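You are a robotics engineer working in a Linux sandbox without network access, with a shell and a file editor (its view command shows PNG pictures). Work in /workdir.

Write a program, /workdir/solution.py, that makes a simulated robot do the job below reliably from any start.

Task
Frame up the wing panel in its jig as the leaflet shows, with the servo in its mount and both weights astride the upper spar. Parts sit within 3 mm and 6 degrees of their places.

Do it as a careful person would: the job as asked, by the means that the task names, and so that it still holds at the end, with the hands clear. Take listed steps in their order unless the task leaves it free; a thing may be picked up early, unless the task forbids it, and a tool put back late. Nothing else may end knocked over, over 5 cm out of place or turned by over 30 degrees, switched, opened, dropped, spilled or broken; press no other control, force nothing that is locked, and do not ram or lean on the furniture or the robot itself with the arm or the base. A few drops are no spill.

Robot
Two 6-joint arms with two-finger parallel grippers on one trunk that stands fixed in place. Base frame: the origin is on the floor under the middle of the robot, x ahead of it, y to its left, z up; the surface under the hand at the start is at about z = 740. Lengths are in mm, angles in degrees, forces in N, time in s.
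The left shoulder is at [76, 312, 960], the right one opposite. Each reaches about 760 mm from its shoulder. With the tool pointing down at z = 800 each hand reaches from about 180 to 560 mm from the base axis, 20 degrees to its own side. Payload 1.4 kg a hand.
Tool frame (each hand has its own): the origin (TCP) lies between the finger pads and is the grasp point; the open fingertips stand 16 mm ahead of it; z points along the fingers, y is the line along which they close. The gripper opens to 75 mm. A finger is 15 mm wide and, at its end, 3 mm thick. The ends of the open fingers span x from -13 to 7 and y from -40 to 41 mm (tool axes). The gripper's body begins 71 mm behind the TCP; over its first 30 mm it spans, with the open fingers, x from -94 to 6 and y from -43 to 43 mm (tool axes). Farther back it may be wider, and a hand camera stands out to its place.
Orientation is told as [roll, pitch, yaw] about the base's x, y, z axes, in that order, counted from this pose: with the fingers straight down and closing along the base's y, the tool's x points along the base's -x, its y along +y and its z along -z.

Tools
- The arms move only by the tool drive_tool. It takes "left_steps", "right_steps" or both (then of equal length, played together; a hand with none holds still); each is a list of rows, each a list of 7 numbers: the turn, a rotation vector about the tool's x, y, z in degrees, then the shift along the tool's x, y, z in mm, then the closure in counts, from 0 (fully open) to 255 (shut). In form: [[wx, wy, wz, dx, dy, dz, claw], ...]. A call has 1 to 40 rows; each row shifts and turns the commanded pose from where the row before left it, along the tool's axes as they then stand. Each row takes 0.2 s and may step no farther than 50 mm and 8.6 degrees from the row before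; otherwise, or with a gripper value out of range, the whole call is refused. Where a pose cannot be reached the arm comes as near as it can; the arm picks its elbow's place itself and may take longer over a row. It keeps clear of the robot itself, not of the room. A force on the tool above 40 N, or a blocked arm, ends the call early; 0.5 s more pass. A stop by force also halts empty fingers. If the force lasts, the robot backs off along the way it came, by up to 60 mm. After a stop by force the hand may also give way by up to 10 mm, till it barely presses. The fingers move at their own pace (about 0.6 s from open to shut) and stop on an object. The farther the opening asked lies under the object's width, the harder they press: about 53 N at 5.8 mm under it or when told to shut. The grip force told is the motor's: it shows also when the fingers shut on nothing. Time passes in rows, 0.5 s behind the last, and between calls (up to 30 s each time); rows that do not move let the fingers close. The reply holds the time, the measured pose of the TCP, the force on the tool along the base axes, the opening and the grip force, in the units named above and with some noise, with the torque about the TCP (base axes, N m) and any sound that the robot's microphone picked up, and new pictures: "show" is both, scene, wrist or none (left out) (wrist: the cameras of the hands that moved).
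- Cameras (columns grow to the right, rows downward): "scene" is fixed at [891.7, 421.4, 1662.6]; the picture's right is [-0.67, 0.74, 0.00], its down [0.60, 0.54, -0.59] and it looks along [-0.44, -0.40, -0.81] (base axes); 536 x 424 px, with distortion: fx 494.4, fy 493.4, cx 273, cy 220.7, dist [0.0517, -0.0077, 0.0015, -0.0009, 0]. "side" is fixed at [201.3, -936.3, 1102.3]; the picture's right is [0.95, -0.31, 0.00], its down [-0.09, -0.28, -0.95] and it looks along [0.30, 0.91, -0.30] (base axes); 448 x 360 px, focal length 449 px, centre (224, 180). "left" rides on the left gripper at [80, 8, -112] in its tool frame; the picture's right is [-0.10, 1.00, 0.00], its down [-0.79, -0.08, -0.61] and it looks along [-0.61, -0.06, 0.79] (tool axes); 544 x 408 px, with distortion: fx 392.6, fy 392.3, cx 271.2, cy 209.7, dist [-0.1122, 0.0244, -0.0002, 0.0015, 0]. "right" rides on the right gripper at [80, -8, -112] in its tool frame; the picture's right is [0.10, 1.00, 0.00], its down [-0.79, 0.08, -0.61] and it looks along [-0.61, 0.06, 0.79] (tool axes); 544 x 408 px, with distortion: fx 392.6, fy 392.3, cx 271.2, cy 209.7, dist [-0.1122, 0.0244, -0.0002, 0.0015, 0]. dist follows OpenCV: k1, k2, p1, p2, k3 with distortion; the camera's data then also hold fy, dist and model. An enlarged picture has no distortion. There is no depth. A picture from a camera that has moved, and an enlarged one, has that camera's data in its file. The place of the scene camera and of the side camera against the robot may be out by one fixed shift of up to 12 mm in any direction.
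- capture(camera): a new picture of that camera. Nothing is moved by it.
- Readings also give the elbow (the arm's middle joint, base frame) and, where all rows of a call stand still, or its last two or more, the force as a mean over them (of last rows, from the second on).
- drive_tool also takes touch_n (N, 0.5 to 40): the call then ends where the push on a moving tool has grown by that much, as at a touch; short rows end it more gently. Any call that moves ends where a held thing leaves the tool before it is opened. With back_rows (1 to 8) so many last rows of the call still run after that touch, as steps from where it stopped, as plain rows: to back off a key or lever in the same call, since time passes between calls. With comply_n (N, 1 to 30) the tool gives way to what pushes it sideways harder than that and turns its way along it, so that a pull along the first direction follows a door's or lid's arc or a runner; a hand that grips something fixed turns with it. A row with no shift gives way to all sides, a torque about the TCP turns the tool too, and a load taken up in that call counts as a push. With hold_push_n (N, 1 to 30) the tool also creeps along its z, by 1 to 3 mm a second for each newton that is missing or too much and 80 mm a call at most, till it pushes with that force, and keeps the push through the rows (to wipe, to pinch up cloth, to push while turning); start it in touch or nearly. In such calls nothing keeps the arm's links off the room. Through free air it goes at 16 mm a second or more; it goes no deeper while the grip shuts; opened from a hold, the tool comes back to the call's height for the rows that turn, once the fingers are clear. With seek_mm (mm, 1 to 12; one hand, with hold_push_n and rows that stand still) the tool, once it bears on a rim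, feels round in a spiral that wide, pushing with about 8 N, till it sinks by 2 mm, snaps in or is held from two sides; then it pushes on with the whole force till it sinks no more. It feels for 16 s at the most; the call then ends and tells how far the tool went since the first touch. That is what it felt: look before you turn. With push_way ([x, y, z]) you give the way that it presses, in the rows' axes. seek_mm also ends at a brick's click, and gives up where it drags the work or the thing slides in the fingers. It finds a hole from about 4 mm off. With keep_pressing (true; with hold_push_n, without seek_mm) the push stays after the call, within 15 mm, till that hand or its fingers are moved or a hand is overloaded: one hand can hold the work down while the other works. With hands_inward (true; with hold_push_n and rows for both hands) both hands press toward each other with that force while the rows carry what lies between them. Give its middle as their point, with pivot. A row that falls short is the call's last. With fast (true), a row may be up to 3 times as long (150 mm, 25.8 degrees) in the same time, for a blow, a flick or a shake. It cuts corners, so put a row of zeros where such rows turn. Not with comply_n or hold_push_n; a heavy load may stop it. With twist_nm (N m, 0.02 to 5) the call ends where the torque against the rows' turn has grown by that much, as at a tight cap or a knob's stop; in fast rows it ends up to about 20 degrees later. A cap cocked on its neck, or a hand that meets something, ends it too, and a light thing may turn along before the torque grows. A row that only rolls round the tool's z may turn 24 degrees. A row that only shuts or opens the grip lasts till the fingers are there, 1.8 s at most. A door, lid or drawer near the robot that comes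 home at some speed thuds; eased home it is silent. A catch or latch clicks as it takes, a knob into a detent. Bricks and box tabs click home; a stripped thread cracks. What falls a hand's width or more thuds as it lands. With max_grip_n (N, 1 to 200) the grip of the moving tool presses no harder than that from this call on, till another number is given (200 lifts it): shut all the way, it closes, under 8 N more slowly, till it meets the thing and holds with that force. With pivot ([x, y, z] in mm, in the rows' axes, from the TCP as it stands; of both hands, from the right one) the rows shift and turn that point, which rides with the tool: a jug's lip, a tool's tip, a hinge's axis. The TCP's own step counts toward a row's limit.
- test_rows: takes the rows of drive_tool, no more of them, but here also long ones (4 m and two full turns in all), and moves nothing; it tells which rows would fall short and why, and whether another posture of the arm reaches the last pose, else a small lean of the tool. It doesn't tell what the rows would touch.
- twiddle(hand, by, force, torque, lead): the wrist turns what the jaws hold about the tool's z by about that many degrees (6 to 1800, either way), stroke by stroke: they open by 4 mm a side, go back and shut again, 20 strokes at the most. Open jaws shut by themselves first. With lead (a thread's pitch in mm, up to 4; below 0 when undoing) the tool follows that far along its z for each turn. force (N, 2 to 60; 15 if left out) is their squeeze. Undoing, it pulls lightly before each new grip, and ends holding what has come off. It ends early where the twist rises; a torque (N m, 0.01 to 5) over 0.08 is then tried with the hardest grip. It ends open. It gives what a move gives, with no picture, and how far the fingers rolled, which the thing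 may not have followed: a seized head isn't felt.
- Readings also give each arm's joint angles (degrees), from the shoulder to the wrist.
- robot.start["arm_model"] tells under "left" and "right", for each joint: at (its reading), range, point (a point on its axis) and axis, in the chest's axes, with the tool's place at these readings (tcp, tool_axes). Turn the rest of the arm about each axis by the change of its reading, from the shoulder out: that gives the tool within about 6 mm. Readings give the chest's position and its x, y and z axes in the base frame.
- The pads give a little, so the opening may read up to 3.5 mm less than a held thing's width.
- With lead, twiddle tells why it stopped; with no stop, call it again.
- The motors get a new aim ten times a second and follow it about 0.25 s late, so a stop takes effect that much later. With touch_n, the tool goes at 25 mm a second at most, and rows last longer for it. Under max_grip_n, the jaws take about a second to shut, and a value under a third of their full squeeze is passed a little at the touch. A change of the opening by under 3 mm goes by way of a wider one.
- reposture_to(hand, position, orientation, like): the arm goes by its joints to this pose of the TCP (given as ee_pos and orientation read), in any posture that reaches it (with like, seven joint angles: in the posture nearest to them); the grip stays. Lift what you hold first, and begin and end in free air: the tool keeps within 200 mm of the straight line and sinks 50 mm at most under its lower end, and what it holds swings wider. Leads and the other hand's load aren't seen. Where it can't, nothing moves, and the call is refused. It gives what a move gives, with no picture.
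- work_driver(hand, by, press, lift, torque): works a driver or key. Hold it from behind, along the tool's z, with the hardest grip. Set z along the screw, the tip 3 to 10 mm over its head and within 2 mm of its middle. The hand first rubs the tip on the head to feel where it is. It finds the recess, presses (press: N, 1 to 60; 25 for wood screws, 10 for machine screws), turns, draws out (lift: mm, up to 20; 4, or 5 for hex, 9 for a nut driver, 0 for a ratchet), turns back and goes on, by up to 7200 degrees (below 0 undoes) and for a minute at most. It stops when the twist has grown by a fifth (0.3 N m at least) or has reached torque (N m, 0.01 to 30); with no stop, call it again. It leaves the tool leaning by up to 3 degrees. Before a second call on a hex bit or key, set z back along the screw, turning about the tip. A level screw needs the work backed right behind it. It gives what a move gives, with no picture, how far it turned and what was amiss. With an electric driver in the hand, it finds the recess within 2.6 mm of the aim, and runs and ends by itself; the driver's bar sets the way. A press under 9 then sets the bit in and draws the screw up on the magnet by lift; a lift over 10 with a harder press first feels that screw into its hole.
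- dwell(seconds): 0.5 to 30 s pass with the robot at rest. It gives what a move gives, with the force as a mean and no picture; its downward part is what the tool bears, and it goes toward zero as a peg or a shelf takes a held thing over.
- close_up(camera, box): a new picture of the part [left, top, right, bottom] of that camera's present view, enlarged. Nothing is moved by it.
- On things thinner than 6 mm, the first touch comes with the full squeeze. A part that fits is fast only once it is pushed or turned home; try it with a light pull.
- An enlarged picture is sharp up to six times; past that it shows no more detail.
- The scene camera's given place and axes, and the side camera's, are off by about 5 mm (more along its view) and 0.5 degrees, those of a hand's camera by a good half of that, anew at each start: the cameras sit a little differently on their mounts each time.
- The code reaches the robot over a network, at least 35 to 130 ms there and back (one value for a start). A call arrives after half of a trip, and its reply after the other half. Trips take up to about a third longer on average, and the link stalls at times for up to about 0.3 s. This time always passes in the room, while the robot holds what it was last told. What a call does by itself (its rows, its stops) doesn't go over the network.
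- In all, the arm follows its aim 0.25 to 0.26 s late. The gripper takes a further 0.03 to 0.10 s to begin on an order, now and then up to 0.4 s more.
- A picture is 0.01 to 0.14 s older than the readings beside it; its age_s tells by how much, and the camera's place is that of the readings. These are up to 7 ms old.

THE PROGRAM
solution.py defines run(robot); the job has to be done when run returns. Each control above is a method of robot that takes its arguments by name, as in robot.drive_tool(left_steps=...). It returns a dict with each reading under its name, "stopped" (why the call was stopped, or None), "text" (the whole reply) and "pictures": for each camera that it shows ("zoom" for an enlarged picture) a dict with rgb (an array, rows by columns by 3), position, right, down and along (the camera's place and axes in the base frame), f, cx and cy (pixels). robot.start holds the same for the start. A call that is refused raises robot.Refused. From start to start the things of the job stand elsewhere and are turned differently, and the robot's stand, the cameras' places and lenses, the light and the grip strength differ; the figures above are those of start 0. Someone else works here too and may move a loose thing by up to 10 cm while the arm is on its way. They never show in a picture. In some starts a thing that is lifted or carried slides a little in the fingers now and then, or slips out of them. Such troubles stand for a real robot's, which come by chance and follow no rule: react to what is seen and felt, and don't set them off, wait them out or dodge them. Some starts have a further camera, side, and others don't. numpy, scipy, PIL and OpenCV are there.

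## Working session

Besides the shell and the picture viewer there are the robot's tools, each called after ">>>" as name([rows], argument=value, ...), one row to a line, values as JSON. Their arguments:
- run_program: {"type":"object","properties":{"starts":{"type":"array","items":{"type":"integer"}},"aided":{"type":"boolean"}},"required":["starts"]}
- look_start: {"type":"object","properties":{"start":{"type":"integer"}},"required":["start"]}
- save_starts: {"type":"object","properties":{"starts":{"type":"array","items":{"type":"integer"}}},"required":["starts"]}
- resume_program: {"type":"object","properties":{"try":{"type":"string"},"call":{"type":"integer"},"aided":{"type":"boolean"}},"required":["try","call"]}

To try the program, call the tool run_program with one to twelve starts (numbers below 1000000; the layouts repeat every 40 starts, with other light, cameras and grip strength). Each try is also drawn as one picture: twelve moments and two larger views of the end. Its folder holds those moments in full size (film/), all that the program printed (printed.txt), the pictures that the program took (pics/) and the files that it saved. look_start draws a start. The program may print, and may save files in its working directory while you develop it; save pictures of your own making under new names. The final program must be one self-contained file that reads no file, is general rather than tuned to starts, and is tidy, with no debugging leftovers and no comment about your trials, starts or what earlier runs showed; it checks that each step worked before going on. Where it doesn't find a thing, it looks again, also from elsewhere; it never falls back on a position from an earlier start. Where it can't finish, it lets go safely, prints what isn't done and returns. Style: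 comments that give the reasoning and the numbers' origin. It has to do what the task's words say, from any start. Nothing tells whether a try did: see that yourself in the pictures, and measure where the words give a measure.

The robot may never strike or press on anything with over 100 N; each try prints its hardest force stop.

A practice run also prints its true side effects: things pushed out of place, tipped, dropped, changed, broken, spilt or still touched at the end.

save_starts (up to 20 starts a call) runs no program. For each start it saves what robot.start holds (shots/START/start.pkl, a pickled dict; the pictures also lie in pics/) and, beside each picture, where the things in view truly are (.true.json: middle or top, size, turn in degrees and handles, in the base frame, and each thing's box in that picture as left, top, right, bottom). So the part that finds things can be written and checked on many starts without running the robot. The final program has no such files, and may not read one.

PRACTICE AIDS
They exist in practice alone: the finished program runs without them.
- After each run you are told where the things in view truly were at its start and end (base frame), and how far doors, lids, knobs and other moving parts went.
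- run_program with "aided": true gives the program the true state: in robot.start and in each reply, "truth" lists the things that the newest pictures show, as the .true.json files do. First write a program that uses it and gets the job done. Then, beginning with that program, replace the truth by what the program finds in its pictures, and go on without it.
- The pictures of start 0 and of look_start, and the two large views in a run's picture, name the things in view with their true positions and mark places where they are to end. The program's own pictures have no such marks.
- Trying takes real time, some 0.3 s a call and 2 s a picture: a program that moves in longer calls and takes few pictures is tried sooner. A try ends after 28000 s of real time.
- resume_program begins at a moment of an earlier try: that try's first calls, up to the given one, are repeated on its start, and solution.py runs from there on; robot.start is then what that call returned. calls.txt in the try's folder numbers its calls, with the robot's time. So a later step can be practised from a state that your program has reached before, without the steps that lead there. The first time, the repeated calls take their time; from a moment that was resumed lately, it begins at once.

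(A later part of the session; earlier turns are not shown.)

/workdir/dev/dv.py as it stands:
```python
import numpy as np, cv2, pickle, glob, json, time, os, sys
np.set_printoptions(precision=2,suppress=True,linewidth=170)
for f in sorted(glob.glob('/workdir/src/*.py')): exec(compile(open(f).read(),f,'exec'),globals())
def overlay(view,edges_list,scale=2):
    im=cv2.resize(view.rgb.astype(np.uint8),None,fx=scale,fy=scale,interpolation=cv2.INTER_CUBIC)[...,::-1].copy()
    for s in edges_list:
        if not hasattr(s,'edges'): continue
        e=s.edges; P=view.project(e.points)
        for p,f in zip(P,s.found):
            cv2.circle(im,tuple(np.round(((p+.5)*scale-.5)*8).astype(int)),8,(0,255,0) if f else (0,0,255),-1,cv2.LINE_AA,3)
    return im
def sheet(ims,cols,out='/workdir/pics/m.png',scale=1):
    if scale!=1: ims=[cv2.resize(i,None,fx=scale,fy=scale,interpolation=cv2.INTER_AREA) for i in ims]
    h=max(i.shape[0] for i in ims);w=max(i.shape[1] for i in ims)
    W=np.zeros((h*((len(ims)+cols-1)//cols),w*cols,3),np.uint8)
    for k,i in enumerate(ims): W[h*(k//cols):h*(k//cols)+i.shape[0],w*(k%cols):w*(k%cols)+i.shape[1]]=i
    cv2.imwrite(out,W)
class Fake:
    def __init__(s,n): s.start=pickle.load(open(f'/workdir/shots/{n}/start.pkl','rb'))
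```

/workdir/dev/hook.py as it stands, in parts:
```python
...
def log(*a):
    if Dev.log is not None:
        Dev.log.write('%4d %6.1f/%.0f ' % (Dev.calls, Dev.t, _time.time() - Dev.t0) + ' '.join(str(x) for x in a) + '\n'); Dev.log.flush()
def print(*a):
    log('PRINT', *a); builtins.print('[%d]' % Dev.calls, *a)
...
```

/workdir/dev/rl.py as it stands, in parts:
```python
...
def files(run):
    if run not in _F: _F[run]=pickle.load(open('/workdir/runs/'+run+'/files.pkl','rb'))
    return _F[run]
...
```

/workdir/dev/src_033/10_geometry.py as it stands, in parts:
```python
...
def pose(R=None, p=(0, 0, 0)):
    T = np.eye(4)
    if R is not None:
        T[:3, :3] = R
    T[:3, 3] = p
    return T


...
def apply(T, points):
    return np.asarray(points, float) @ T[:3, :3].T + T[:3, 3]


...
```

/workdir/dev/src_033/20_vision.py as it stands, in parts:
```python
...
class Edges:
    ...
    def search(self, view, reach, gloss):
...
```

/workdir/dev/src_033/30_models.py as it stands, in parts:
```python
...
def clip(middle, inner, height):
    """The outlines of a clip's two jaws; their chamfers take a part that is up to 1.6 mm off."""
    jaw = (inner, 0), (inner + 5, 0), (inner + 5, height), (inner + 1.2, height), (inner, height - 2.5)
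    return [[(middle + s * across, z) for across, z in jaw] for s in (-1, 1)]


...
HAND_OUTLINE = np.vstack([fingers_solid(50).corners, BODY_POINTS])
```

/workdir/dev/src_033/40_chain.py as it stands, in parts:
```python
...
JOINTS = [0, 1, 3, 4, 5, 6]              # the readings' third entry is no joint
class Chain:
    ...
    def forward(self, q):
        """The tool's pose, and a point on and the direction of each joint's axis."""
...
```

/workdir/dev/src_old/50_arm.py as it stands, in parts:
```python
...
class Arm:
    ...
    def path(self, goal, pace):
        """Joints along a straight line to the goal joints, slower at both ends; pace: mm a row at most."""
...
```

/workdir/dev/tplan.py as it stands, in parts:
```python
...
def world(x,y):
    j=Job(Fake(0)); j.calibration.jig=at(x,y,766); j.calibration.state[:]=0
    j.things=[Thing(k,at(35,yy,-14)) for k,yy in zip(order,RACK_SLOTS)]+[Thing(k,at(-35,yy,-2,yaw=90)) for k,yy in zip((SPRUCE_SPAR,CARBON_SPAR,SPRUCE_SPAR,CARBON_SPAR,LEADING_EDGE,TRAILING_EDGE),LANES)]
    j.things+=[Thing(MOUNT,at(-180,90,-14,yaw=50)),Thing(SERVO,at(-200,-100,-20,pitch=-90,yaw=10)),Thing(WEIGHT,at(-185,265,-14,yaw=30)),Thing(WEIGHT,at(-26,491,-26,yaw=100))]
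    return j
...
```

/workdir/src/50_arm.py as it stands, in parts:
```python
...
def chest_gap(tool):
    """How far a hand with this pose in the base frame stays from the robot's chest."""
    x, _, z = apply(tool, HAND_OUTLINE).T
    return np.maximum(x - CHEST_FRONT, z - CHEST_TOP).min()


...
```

```bash
cd /workdir; sed -n 275,290p src/60_cell.py; cat src/65_finding.py
```

```text
    def look_on(self, arm, thing):
        """The idle hand's picture of a part, enlarged as far as leaves a margin round it."""
        onlooker = self.other(arm)
        eye, middle = (onlooker.tool() @ onlooker.camera_mount())[:3, 3], thing.middle()
        sideways = np.cross(UP, middle - eye) / np.linalg.norm((middle - eye)[:2])
        width = np.ptp(apply(thing.where(), thing.kind.corners) @ sideways)
        return self.look(onlooker, np.clip(1.38 * np.linalg.norm(middle - eye) / max(width + 110, 190), 1.5, 5), middle)

    def sight_load(self, shot, thing, covs, told):
        """Fits the held part and gives the fit's covariance, or None.

        These, and told (what to keep of the correction), are about twists at the fingertips.
        """
        T, tips = thing.where(), thing.holder.tool() @ FINGERTIP
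        backdrop = self.backdrop(shot, thing)

# ======================================================================================
# Finding parts: first in the racks, else by colour anywhere on the bench.
# ======================================================================================

# Points to look at.  The bench's near edge has its own, since the robot's chest may hide it from the others.
NEAR_SPOTS = ([(-165, y) for y in (110, 330, -110, -330)] + [(-20, 500)]
              + [(-220, y) for y in (0, 150, -150, 300, -300, 450)])
FAR_SPOTS = [(-30, y) for y in (-530, -690, -310, 0, 310)] + [(110, y) for y in (-520, -200, 200, 480)]
# Measured warmth of a rib's top edge, which tells balsa from plywood, and of the whole, which tells brown from orange.
RIB_WARMTHS = {BALSA_RIB: (.1, .38), BROWN_RIB: (.62, .6), ORANGE_RIB: (.7, .88)}
KNOWN_BY = .7                            # the share of its edges that a lost part must show; look-alikes reach .65
RING = np.array([(np.cos(a), np.sin(a), 0) for a in np.arange(12) * 30 * DEG])


def hue_masks(view):
    """Which pixels pass each colour test; the limits lie midway between the paints' measured hues."""
    red, blue, light = view.hues()
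    around = cv2.medianBlur(np.clip(light, 0, 255).astype(np.uint8), 2 * int(view.f / 9) + 1)
    glaring = (view.smooth.max(2) > .933 * view.white) & (light > 1.03 * around)
    masks = dict(red=(red > .5) & (blue > -.3), brass=(blue < np.where(glaring, -.04, -.6)) & (red < .45),
                 wood=red - blue > np.where(glaring, .02, .2))
    shadowed = grown(masks['red'] | masks['brass'], 4)
    masks['dark'] = (light < .55 * np.maximum(around, np.median(light))) & (abs(red) < .2) & (abs(blue) < .25) & ~shadowed
    return masks


def bare(backdrop, hue):
    """The pixels in which nothing known could have this hue."""
    grounds = ('unknown', 'mat') + ('plate', 'blue', 'robot') * (hue != 'dark') + ('balsa', 'spruce') * (hue in ('dark', 'red'))
    return ~grown(~np.isin(backdrop.paint, [PAINT[paint] for paint in grounds]), 2)


def footprint(points):
    """The convex outline of points on a level, anticlockwise."""
    return cv2.convexHull(points[:, :2].astype(np.float32))[:, 0].astype(float)


def encloses(outline, points):
    outward = (np.roll(outline, -1, 0) - outline)[:, ::-1] * (1, -1)
    return (points[:, :2] @ outward.T <= (outline * outward).sum(1)).all(1)


class Patch:
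    """Pixels of one hue, as points on the level just over the mat, with their area in mm2."""

    def __init__(self, hue, points, area):
        self.hue, self.points, self.area = hue, points, area
        self.middle, self.axis = points.mean(0), long_axis(points)
        self.slope = np.degrees(np.arctan2(self.axis[1], self.axis[0]))

    def could_be(self, kind, least):
        """least: the share of the part's long, narrow side that must show.  Shadows are longer and thinner than blocks."""
        short, middling, long = np.sort(kind.size)
        length = np.ptp(self.points @ self.axis)
        return (self.hue == kind.hue and least * short * long < self.area < 5 * middling * long
                and (not isinstance(kind, Block) or length < min(3.5 * long, self.area / least / 8)))


class Finder(Cell):
    def __init__(self, robot):
        super().__init__(robot)
        self.leads = []                    # patches that have not been looked into

    def patches(self, shot, hue, backdrop):
        """The patches of a hue that nothing known explains."""
        coloured, gaps = hue_masks(shot.view)[hue], int(shot.view.f / 150)
        new = grown(~grown(~(coloured & bare(backdrop, hue)), 1), 1)      # without specks and fringes
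        joined = new = ~grown(~grown(new, gaps), gaps)
        for _ in range(int(shot.view.f / 30)):     # a part that lies on others stands out only between them
            joined = grown(joined, 1) & (coloured | new)
        found = []
        for pixels in blobs(joined, 30):
            pixels = pixels[encloses(footprint(pixels[new[tuple(pixels.T[::-1])]]), pixels)]
            points = shot.ground(pixels, MAT_Z + 7)
            area = (apply(inv(shot.T), points)[:, 2] ** 3).sum() / shot.view.f ** 2 / (shot.T[2, 3] - MAT_Z - 7)
            if 50 < area < 20000:
                x, y, _ = points.mean(0)
                if TABLE_X[0] < x < TABLE_X[1] and TABLE_Y[0] < y < TABLE_Y[1]:
                    found.append(Patch(hue, points[::len(points) // 300 + 1], area))
        return found

    def outline_guesses(self, shot, thing, backdrop, near):
        """(score, pose) pairs in which a long part's outline would cover the patch nearest to a point."""
        kind, patches = thing.kind, [patch for patch in self.patches(shot, thing.kind.hue, backdrop) if patch.area > 150]
        if not patches:
            return []
        patch = min(patches, key=lambda patch: np.linalg.norm(patch.points - near, axis=1).min() - patch.area / 50)
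        points, area, centre, axis = patch.points, patch.area, patch.middle, patch.axis
        level = np.median(self.relief(centre).under(centre + 16 * RING))
        slope = patch.slope + 90 * isinstance(kind, Strip)
        spots, scored = kind.solid.corners - kind.middle, []
        for rest, yaw in product(kind.RESTS, (slope, slope + 180)[:2 - kind.reversible]):
            R = (at(yaw=yaw) @ rest)[:3, :3]
            middle = shot.ground(shot.pixels(centre), level - (spots @ R[2]).min())
            outline = footprint(shot.ground(shot.pixels(middle + spots @ R.T), centre[2]))
            size = cv2.contourArea(outline.astype(np.float32))
            along, reach = points @ axis, outline @ axis[:2]
            # A patch may be cut short or joined to another, so the part may lie at either end of it.
            ends = along.min() - reach.min(), along.max() - reach.max()
            for shift in (np.mean(ends), *(ends if abs(ends[0] - ends[1]) > 12 else ())):
                inside = encloses(outline, points - shift * axis).mean() * area
                scored.append((inside / (area + size - inside), pose(R, middle + shift * axis) @ at(*-kind.middle)))
        return scored

    def swept_guesses(self, shot, thing, backdrop, near):
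        """(score, pose) pairs for a block near a point, on any of its faces, and leaning where there is a step."""
        kind, rings = thing.kind, self.relief(near).under(near + np.multiply.outer((18, 28, 40), RING))
        heights = rings[np.argmax(np.ptp(rings, axis=1) > 6)]
        downhill = -(heights - heights.mean()) @ RING
        axis = np.cross(UP, downhill) / max(np.linalg.norm(downhill), 1e-9)
        leans = (0, 13, 26, 39) if np.ptp(heights) > 6 else (0,)
        middle = shot.ground(shot.pixels(near), np.median(heights) + kind.size.min() / 2)
        poses = [inv(shot.T) @ pose(turn(axis * lean * DEG), middle) @ at(yaw=yaw) @ rest @ at(*-kind.middle)
                 for rest in kind.RESTS for lean in leans for yaw in range(0, 360 // (1 + kind.reversible), 10)]
        coloured = hue_masks(shot.view)[kind.hue] & bare(backdrop, kind.hue)
        return [(score, shot.T @ T) for score, T in sweep(backdrop, kind.solid, poses, coloured)]

    def guesses(self, shot, thing, backdrop, near):
        """The best few resting poses that differ from each other."""
        kind, distinct = thing.kind, []
        scored = (self.swept_guesses if isinstance(kind, Block) else self.outline_guesses)(shot, thing, backdrop, near)
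        for _, T in sorted(scored, key=lambda item: -item[0]):
            if len(distinct) < kind.GUESSES and all(kind.differ(T, other, 8, 20) for other in distinct):
                distinct.append(T)
        rested = [T for guess in distinct for T in self.rests(shot, thing, guess)]
        return rested if isinstance(kind, Block) else [self.sloped(shot, thing, T) for T in rested]

    def sloped(self, shot, thing, T):
        """A long part with one end let down as far as it will go."""
        middle, points = apply(T, thing.kind.middle), apply(T, thing.kind.surface)
        relief, across = self.relief(middle), np.cross(UP, long_axis(points))
        T = max((swung(T, middle, across * slope * DEG) for slope in np.arange(-12, 12.1, .5)),
                key=lambda P: relief.clearance(apply(P, thing.kind.surface), -1))
        return self.rests(shot, thing, T)[0]

    @staticmethod
    def fills(shot, backdrop, kind, T):
        """Any pair of edges may fit a strip, so an unexplained colour must lie between them and end there."""
        drawing = Drawing(shot.view, [(kind.solid, inv(shot.T) @ T)], backdrop.up, backdrop)
        coloured, ground, light = hue_masks(shot.view)[kind.hue], bare(backdrop, kind.hue), shot.view.smooth.mean(2)
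        inside = drawing.face >= drawing.first
        around = grown(inside, 7) & ~grown(inside, 3) & ground
        if isinstance(kind, Block):        # its shape tells enough, and gloss and shadows hide its hue
            return (inside & ground & coloured).sum() > .12 * inside.sum() and (around & coloured).sum() < .6 * around.sum()
        if ((inside & ground & coloured).sum() <= max(.3 * (inside & ground).sum(), .12 * inside.sum())
                or (around & coloured).sum() >= .3 * around.sum()):
            return False
        # A wooden floor beyond the bench has the hue of balsa, but lies in the shade.
        expected = np.exp(drawing.looks[drawing.face[inside], 1].mean()) * np.percentile(light[around], 75)
        return np.median(light[inside]) > .45 * expected

    def candidates(self, shot, thing, backdrop, near):
        """The poses near a point in which the part fits this picture fairly."""
        kind, found = thing.kind, []
        cov = carried(at(*kind.middle), kind.GUESSED)
        for T in self.guesses(shot, thing, backdrop, near):
            sighting = self.sight(shot, backdrop, kind, T, cov)
            if sighting.good(.4):
                sighting = self.sight(shot, backdrop, kind, self.rests(shot, thing, sighting.T)[0], cov / 9)
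                if self.fills(shot, backdrop, kind, sighting.T):
                    found.append(self.rests(shot, thing, sighting.T)[0])
        return found

    def identify(self, looks, thing, poses):
        """Of some poses, the sighting that fits some (shot, backdrop) pairs best, and whether that is beyond doubt."""
        kind, rated = thing.kind, []
        for T in poses:
            sightings = [self.sight(*look, kind, T, carried(at(*kind.middle), kind.GUESSED / 9)) for look in looks]
            shot, best = max(zip(looks, sightings), key=lambda pair: pair[1].merit(2))
            rated.append((sum(sighting.merit(2) for sighting in sightings), best, shot[0]))
        merit, best, shot = max(rated, key=lambda item: item[0], default=(0, None, None))
        if best is None or not best.good(.6, 60):
            return Sighting(None, None), False
        rival = max([other[0] for other in rated if kind.differ(best.T, other[1].T, np.inf, 45)], default=0)
        best.T = self.settle(shot, thing, best.T)
        return best, best.good(.8) and merit - rival > .25 * best.count

    def look_into(self, kind, point, slope, T, side):
        """A close look at a patch with its long axis at some heading, or at the part if its pose T is roughly known."""
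        if not isinstance(kind, Strip):
            yaws = (0, 30, -30, 60, -60, 90, -90) if side == 0 else np.array([75, 100, 50, -75, -100]) * (-1) ** side
            return self.look_at(point, 220, 2.2 if isinstance(kind, Block) else 1.3, yaws, (-10, -10, -10, 25)[side])
        if side in (1, 2) and T is not None:       # which way round a strip lies shows best in its end
            end = (-1) ** side
            yaw = (heading(T) - 90 * end + 180) % 360 - 180
            return self.look_at(apply(T, (0, 150 * end, 4)), 200, 2.2, yaw + np.array([0, 20, -20, 40, -40]), -20)
        yaws = slope % 180 - 90 + np.array([0, 180, -180, 20, -20] if side % 2 == 0 else [180, -180, 30, -30])
        return self.look_at(point, 300, 1, yaws, -10 if side < 2 else -35)

    def inspect(self, thing, lead):
        """Looks closely at a patch, and from further sides while it is unsure how the part lies."""
        point, looks, poses, best = lead.middle, [], [], Sighting(None, None)
        for side in range(4):
            try:
                shot = self.look_into(thing.kind, point, lead.slope, best.T, side)
            except Unreachable:
                continue
            looks.append((shot, self.backdrop(shot)))
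            poses += self.candidates(shot, thing, looks[-1][1], point)
            best, sure = self.identify(looks, thing, poses)
            if best.T is not None:
                aimed, point = point, apply(best.T, thing.kind.middle)
                if sure and np.linalg.norm((point - aimed)[:2]) < 40:
                    break
            elif len(looks) > 1 and not poses:
                break
        thing.T = best.T if best.good(KNOWN_BY) else None
        return thing.T is not None

    def survey(self, x, y, lean):
        """Notes the unexplained patches round a point."""
        shot = self.look_at((x, y, MAT_Z), 380, lean=lean)
        backdrop = self.backdrop(shot)
        for hue in sorted({thing.kind.hue for thing in self.things if thing.T is None}):
            self.leads += self.patches(shot, hue, backdrop)

    def follow_leads(self, thing, least):
        """Looks into the patches that could be the part, largest first."""
        kind = thing.kind
        for lead in sorted((lead for lead in self.leads if lead.could_be(kind, least)), key=lambda lead: -lead.area):
            if lead in self.leads:
                others = [other for other in self.leads if other is not lead]
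                self.leads = [other for other in others if other.hue != kind.hue or np.linalg.norm(other.middle - lead.middle) > 25]
                if self.inspect(thing, lead):
                    if lead.area > 2.3 * np.sort(kind.size)[1:].prod():      # two weights side by side
                        self.leads.append(lead)
                    return

    def follow_hint(self, thing):
        thing.T, seen = thing.hints.pop(), False
        try:
            seen = self.locate(self.look_over(thing), thing, KNOWN_BY)
        finally:
            thing.T = thing.T if seen else None

    def find(self, thing):
        """Searches the bench, beginning where the part was last seen, and then once more from other angles."""
        spots = NEAR_SPOTS + FAR_SPOTS if isinstance(thing.kind, Block) else FAR_SPOTS + NEAR_SPOTS
        if thing.last_seen is not None:
            x, y, _ = thing.last_seen
            spots = ([(max(x + ahead, -220), y) for ahead in (20, -70, 110)]
                     + sorted(spots, key=lambda spot: abs(spot[1] - y)))
            self.leads = []
        tries = [(self.follow_hint, thing)] * len(thing.hints) + [(self.follow_leads, thing, .6)]
        for aside, lean in (0, 0), (-70, -30):
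            for x, y in spots:
                tries += [(self.survey, x, y + aside, lean), (self.follow_leads, thing, .6)]
            tries += [(self.follow_leads, thing, .15)]
        thing.sought = True
        for action, *arguments in tries:
            if thing.T is None:
                try:
                    action(*arguments)
                except Trouble as trouble:
                    print(trouble)
        return thing.T is not None

    def warmths(self, shot, rib):
        """How warm a rib in the rack looks, along its top edge and all over; None if it is not seen there."""
        red, blue, light = shot.view.hues()
        backdrop = self.backdrop(shot, rib)
        drawing = Drawing(shot.view, [(rib.kind.solid, inv(shot.T) @ rib.T)], backdrop.up, backdrop)
        x, own = np.r_[-72:-62:3, -49:-33:3, 40:72:4], drawing.face >= drawing.first      # x: between the notches
        pixels = shot.pixels(apply(rib.T, np.c_[x, 0 * x, rib_height(x)])).round()
        column, row = np.clip(pixels, 0, np.array(own.shape[::-1]) - 1).astype(int).T
        top = row[own[row, column]], column[own[row, column]]
        if len(top[0]) >= 10:
            warmths = np.median((red - blue)[top]), np.median((red - blue)[own])
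            if warmths[0] > .2 or np.median(light[top]) > 1.2 * np.median(light[drawing.paint == PAINT['mat']]):
                return warmths

    def stock_ribs(self):
        """Shares the kit's kinds out among the ribs in their rack, as their colours fit best."""
        ribs, found = [Thing(BALSA_RIB, at(RACK_X, y, MAT_Z)) for y in RACK_SLOTS], {}
        self.things = ribs
        for yaws in (-25, 0, 25), (25, 45, 0), (-50, -70):
            unseen = [rib for rib in ribs if found.get(rib) is None]
            if unseen:
                shot = self.look_at((20, np.mean([rib.T[1, 3] for rib in unseen]), 0), 270, yaws=yaws)
                found.update({rib: self.warmths(shot, rib) for rib in unseen})
        self.things = [rib for rib in ribs if found[rib] is not None]
        kinds = [kind for kind in RIB_WARMTHS for _ in range(KIT[kind])]
        misfits = [[np.linalg.norm(np.subtract(found[rib], RIB_WARMTHS[kind])) ** 2 for kind in kinds]
                   for rib in self.things]
        for rib, kind in zip(*linear_sum_assignment(np.reshape(misfits, (-1, len(kinds))))):
            self.things[rib].kind = kinds[kind]

    def stock_strips(self):
        """Tries each kind of strip on each lane of their rack; lanes that seem empty get a look from another angle."""
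        empty = list(LANES)
        for lean in -10, -40:
            if empty:
                shot = self.look_at((-120, np.mean(empty), 0), 270, lean=lean)
                backdrop = self.backdrop(shot)
                for y in list(empty):
                    tries = [(self.sight(shot, backdrop, kind, at(LANE_X, y, LANE_Z, yaw=90), kind.LYING), kind)
                             for kind in KIT if isinstance(kind, Strip)
                             and sum(thing.kind is kind for thing in self.things) < KIT[kind]]
                    sighting, kind = max(tries, key=lambda item: item[0].share * item[0].good())
                    if sighting.good():
                        self.things.append(Thing(kind, sighting.T))
                        empty.remove(y)

    def take_stock(self):
        self.stock_ribs()
        self.stock_strips()
        for kind, count in KIT.items():
            self.things += [Thing(kind) for _ in range(count - sum(thing.kind is kind for thing in self.things))]
```

```bash
cd /workdir; cat > dev/t10.py <<'E'
import glob,re
for d in sorted(glob.glob('runs/03[36]_start*')):
    L=open(d+'/log.txt').read().split('\n'); out=[]
    for i,l in enumerate(L):
        if 'LET_GO' in l:
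            prev=[x for x in L[max(0,i-12):i] if 'load side' in x or 'load own' in x]
            if not prev: continue
            m=re.search(r'\(([-\d. ]+)\|([-\d. ]+)\)',prev[-1]); p=[float(v) for v in m.group(1).split()]
            if abs(abs(p[1])-152)<3 and abs(p[2])<3 and abs(p[0])<3:
                pl=[x for x in L[max(0,i-12):i] if ' play ' in x][-1]; y0=float(re.search(r'tool \(([-\d. ]+)\|',pl).group(1).split()[1])
                nx=[x for x in L[i:i+14] if ' play ' in x]; t=re.search(r'tool \(([-\d. ]+)\|.* w ([\d.]+)',nx[0]); y1=float(t.group(1).split()[1])
                lo=[x for x in L[i:i+14] if ' locate ' in x]
                roll=re.search(r'\|([-\d.]+)',lo[0].split(']')[-1] if ']' in lo[0] else lo[0]).group(1) if lo else None
                s=1 if p[1]>0 else -1
                pln=[x for x in L[:i] if 'PLAN' in x][-1]
                out.append('%s y%.0f dy %.1f w %s roll %.1f z%s %s'%(l.split()[0],p[1],s*(y1-y0),t.group(2),s*float(roll),re.search(r'tip \[([^\]]*)\]',pln).group(1).split()[2],pln.split()[-1]))
    print(d[5:],' | '.join(out))
E
python3 dev/t10.py
```

```text
033_start20 58 y152 dy -2.7 w 8.1 roll -1.9 z20. 9 | 144 y-152 dy -2.0 w 8.5 roll 0.3 z20. 9
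033_start21 59 y152 dy -2.3 w 8.9 roll -0.6 z20. 9 | 141 y-152 dy -2.5 w 8.0 roll 1.9 z23. 9
033_start22 56 y152 dy -3.9 w 8.9 roll -1.2 z20. 9 | 157 y-152 dy -1.9 w 7.3 roll 0.9 z20. 9
033_start23 58 y151 dy -3.8 w 10.0 roll -1.3 z20. 9 | 134 y-151 dy -1.1 w 8.0 roll 0.8 z23. 9
033_start24 57 y152 dy -3.2 w 7.9 roll 7.5 z20. 9 | 85 y152 dy -2.5 w 9.8 roll 6.7 z23. 9 | 114 y152 dy -0.8 w 8.2 roll 0.5 z20. 9 | 197 y-151 dy -2.3 w 8.4 roll 1.7 z20. 9
033_start25 
033_start26 
033_start27 65 y152 dy -2.3 w 9.0 roll 0.4 z20. 9 | 154 y-152 dy -2.1 w 8.0 roll 7.7 z20. 9 | 182 y-152 dy -2.2 w 8.7 roll -0.6 z23. 9
033_start28 59 y152 dy -2.9 w 8.7 roll -1.3 z20. 9 | 149 y-152 dy -0.7 w 8.1 roll 0.5 z20. 9
033_start29 58 y152 dy -2.3 w 8.2 roll -0.6 z20. 9 | 144 y-151 dy -1.5 w 8.3 roll -0.9 z20. 9
033_start30 59 y152 dy -1.6 w 8.5 roll -1.7 z20. 9 | 150 y-152 dy -1.3 w 8.9 roll 7.1 z20. 9 | 168 y-152 dy -2.0 w 9.9 roll 0.1 z23. 9
033_start31 63 y151 dy -3.8 w 10.5 roll 0.9 z20. 9 | 128 y-152 dy -1.8 w 8.0 roll 0.0 z23. 9
036_start32 56 y152 dy -3.4 w 8.5 roll -2.0 z20. 9 | 142 y-151 dy -0.0 w 8.8 roll 7.8 z20. 9 | 171 y-152 dy -1.7 w 9.7 roll -0.3 z23. 9
036_start33 58 y152 dy -4.0 w 8.7 roll 7.7 z20. 9 | 254 y152 dy -1.2 w 8.1 roll -1.9 z23. 9 | 336 y-152 dy -2.3 w 8.3 roll -0.5 z20. 9
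036_start34 56 y151 dy -3.8 w 7.8 roll -2.6 z20. 9 | 142 y-152 dy -3.2 w 7.6 roll 0.0 z20. 9
036_start35 60 y152 dy -2.8 w 8.5 roll 6.9 z20. 9 | 79 y152 dy -1.9 w 8.5 roll -1.2 z23. 9 | 148 y-152 dy -2.3 w 7.7 roll -0.1 z23. 9
036_start36 61 y152 dy -3.9 w 8.3 roll 0.5 z20. 9 | 147 y-151 dy -2.2 w 8.3 roll 8.5 z20. 9 | 165 y-152 dy -1.5 w 8.0 roll 1.8 z23. 9
036_start37 62 y152 dy -0.7 w 9.0 roll 0.0 z20. 9 | 155 y-152 dy -1.9 w 8.5 roll 7.5 z20. 9 | 173 y-152 dy -2.5 w 7.7 roll -0.2 z23. 9
036_start38 60 y152 dy -2.3 w 8.3 roll -0.5 z20. 9 | 155 y-152 dy -3.1 w 8.9 roll 1.4 z20. 9
036_start39 59 y151 dy -2.9 w 8.3 roll 7.1 z20. 9 | 125 y152 dy -1.0 w 9.1 roll -0.3 z20. 9 | 217 y-152 dy -2.5 w 8.5 roll 1.6 z20. 9
036_start64 59 y151 dy -2.1 w 8.5 roll -2.1 z20. 9 | 143 y-152 dy -2.6 w 8.4 roll 2.0 z20. 9
036_start65 70 y152 dy -2.8 w 8.8 roll -0.8 z20. 9 | 185 y-152 dy -2.7 w 9.6 roll -0.5 z17. 9
036_start66 59 y152 dy -3.2 w 8.9 roll 0.4 z20. 9 | 149 y-151 dy -2.0 w 7.8 roll -0.2 z20. 9
036_start69 64 y152 dy -3.5 w 8.6 roll 0.0 z20. 9 | 150 y-152 dy -2.9 w 9.6 roll 1.2 z20. 9
```

```bash
cd /workdir; cat > dev/t11.py <<'E'
import glob,pickle,re,collections
C=collections.Counter(); ex={}
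for dd in sorted(glob.glob('/workdir/runs/03[36]_start*')):
    for c,n,k,r in pickle.load(open(dd+'/files.pkl','rb'))['replies']:
        if n in('drive_tool','test_rows'):
            t=r['text']
            for l in t.split('\n'):
                if re.match(r'^(t|left_|right_|chest)[\w ]*:',l): continue
                key=n[:4]+' '+re.sub(r'-?\d+(\.\d+)?','#',l)[:260]; C[key]+=1; ex.setdefault(key,(dd[-2:],c,r.get('stopped')))
for k,v in C.most_common(40): print(v,k,ex[k][:2])
E
python3 dev/t11.py
```

```text
3779 driv right joints allow a turn about the tool's z of: [#, #] ('20', 2)
3385 driv left joints allow a turn about the tool's z of: [#, #] ('20', 1)
434 driv stops so far: #, the hardest at # N ('35', 204)
408 test every row is in reach ('20', 491)
48 driv left hand out of reach, approached as far as the arm can: row # (row #: the arm would meet the robot's body; short by # mm and # degrees) ('22', 491)
4 test left hand would fall short: row #, #, #, # (row #: the arm would meet the robot's body; short by # mm and # degrees; another posture of the arm reaches the last pose) ('69', 605)
2 test left hand would fall short: row #, #, #, #, #, #, #, #, #, #, #, #, #, #, #, # (row #: the arm would meet the robot's body; short by # mm and # degrees; another posture of the arm reaches the last pose) ('29', 362)
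2 driv stopped in row # (left hand): the force on the tool passed its limit at # N (the readings are from after the stop); the commanded pose is now the measured one ('35', 204)
1 driv left hand out of reach, approached as far as the arm can: row # (row #: the arm can't take that pose from this posture; short by # mm and # degrees) ('22', 612)
1 test left hand would fall short: row #, #, #, #, #, #, #, # (row #: the arm would meet the robot's body; short by # mm and # degrees; another posture of the arm reaches the last pose) ('66', 460)
1 driv heard: thud ('66', 703)
1 test left hand would fall short: row #, #, #, #, #, #, #, #, #, #, #, #, #, #, #, #, # (row #: the arm would meet the robot's body; short by # mm and # degrees; another posture of the arm reaches the last pose) ('66', 806)
1 test left hand would fall short: row #, #, #, #, #, #, #, #, #, #, #, #, #, #, #, #, #, #, #, #, #, # (row #: the arm would meet the robot's body; short by # mm and # degrees; another posture of the arm reaches the last pose) ('66', 839)
1 test left hand would fall short: row #, #, #, #, #, #, #, #, #, #, #, #, #, #, #, #, #, #, #, #, #, #, #, # (row #: the arm would meet the robot's body; short by # mm and # degrees; another posture of the arm reaches the last pose) ('66', 870)
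1 test left hand would fall short: row #, #, #, #, #, #, #, #, #, #, #, #, #, #, #, #, #, #, #, #, #, #, #, #, # (row #: the arm would meet the robot's body; short by # mm and # degrees; another posture of the arm reaches the last pose) ('66', 894)
1 test left hand would fall short: row #, #, #, #, #, #, #, #, #, #, #, #, #, #, #, #, #, #, #, #, #, #, #, #, #, # (row #: the arm would meet the robot's body; short by # mm and # degrees; another posture of the arm reaches the last pose) ('66', 975)
1 test left hand would fall short: row #, #, #, # (row #: the arm would meet the robot's body; short by # mm and # degrees; no clear posture reaches the last pose from here) ('66', 1103)
1 driv stopped in row # (right hand): the force on the tool passed its limit at # N (the readings are from after the stop); the commanded pose is now the measured one ('66', 1151)
1 test left hand would fall short: row #, #, #, #, #, #, #, #, #, #, #, #, #, #, # (row #: the arm would meet the robot's body; short by # mm and # degrees; another posture of the arm reaches the last pose) ('69', 553)
1 driv stopped in row # (right hand): the held thing left the tool; the commanded pose is now the measured one ('69', 652)
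```

```bash
cd /workdir; cat > dev/t12.py <<'E'
import sys; sys.path.insert(0,'/workdir/dev')
from tplan import *
import glob,pickle,re,collections
j=world(367,-110)
def fold(ch,q):
    T,pts,ax=ch.forward(q); P=apply(T,HAND_OUTLINE)
    a,b=pts[1],pts[2]; t=np.clip((P-a)@(b-a)/((b-a)@(b-a)),0,1); return np.linalg.norm(P-a-t[:,None]*(b-a),axis=1).min()
for dd in sorted(glob.glob('/workdir/runs/03[36]_start*')):
    prev=None; out=[]
    for c,n,k,r in pickle.load(open(dd+'/files.pkl','rb'))['replies']:
        if n=='drive_tool':
            s='left' if 'left_steps' in k else 'right'; q=np.array(r[s+'_joint angles'])[JOINTS]; ch=getattr(j,s).chain
            m=re.search(r'row (\d+): (.*?); short by ([\d.]+) mm and ([\d.]+)',r['text'])
            if m: out.append('%d r%s/%d %s %smm ch%.0f fo%.0f'%(c,m.group(1),len(k[s+'_steps']),m.group(2)[8:13],m.group(3),chest_gap(ch.pose(q)),fold(ch,q)))
    if out: print(dd[-11:],' | '.join(out))
E
python3 dev/t12.py
```

```text
033_start22 491 r8/12 would 9.0mm ch3 fo216 | 612 r29/40 can't 6.0mm ch155 fo188
033_start29 506 r18/25 would 13.0mm ch40 fo42
036_start65 94 r27/38 would 10.0mm ch66 fo35 | 142 r30/40 would 12.0mm ch64 fo45 | 145 r4/19 would 5.0mm ch64 fo44 | 213 r28/39 would 13.0mm ch67 fo39 | 215 r4/17 would 5.0mm ch67 fo37 | 217 r4/16 would 6.0mm ch68 fo35 | 269 r28/39 would 4.0mm ch68 fo34 | 271 r3/16 would 3.0mm ch68 fo34 | 273 r3/16 would 3.0mm ch68 fo34 | 354 r27/39 would 4.0mm ch64 fo40 | 356 r3/17 would 3.0mm ch63 fo39 | 358 r3/17 would 3.0mm ch62 fo39 | 360 r4/17 would 5.0mm ch62 fo38 | 362 r4/17 would 5.0mm ch63 fo37 | 364 r5/17 would 6.0mm ch66 fo35 | 369 r27/39 would 8.0mm ch63 fo43 | 371 r4/18 would 4.0mm ch63 fo41 | 373 r4/17 would 5.0mm ch63 fo41 | 375 r4/17 would 5.0mm ch63 fo41 | 377 r4/17 would 4.0mm ch63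 fo40 | 379 r4/17 would 5.0mm ch62 fo39 | 381 r4/17 would 4.0mm ch63 fo38 | 386 r27/39 would 14.0mm ch61 fo44 | 388 r4/18 would 4.0mm ch61 fo43 | 390 r4/18 would 4.0mm ch61 fo43 | 392 r4/18 would 5.0mm ch61 fo43 | 394 r3/18 would 3.0mm ch60 fo42 | 396 r4/18 would 4.0mm ch60 fo43 | 398 r3/18 would 3.0mm ch61 fo43 | 403 r27/39 would 14.0mm ch59 fo43 | 405 r4/19 would 4.0mm ch59 fo43 | 407 r3/19 would 3.0mm ch59 fo43 | 409 r4/19 would 3.0mm ch60 fo42 | 411 r4/18 would 4.0mm ch60 fo42 | 413 r4/18 would 4.0mm ch60 fo41 | 418 r27/39 would 13.0mm ch61 fo43 | 420 r4/18 would 4.0mm ch61 fo43 | 421 r4/18 would 5.0mm ch61 fo43 | 422 r4/18 would 5.0mm ch61 fo43
036_start66 463 r27/40 would 10.0mm ch62 fo39 | 488 r30/40 would 12.0mm ch53 fo41 | 489 r1/8 would 5.0mm ch53 fo41 | 531 r24/38 would 10.0mm ch50 fo46 | 571 r23/36 would 12.0mm ch51 fo45 | 1007 r29/40 would 11.0mm ch66 fo42 | 1013 r28/40 would 7.0mm ch73 fo40
```

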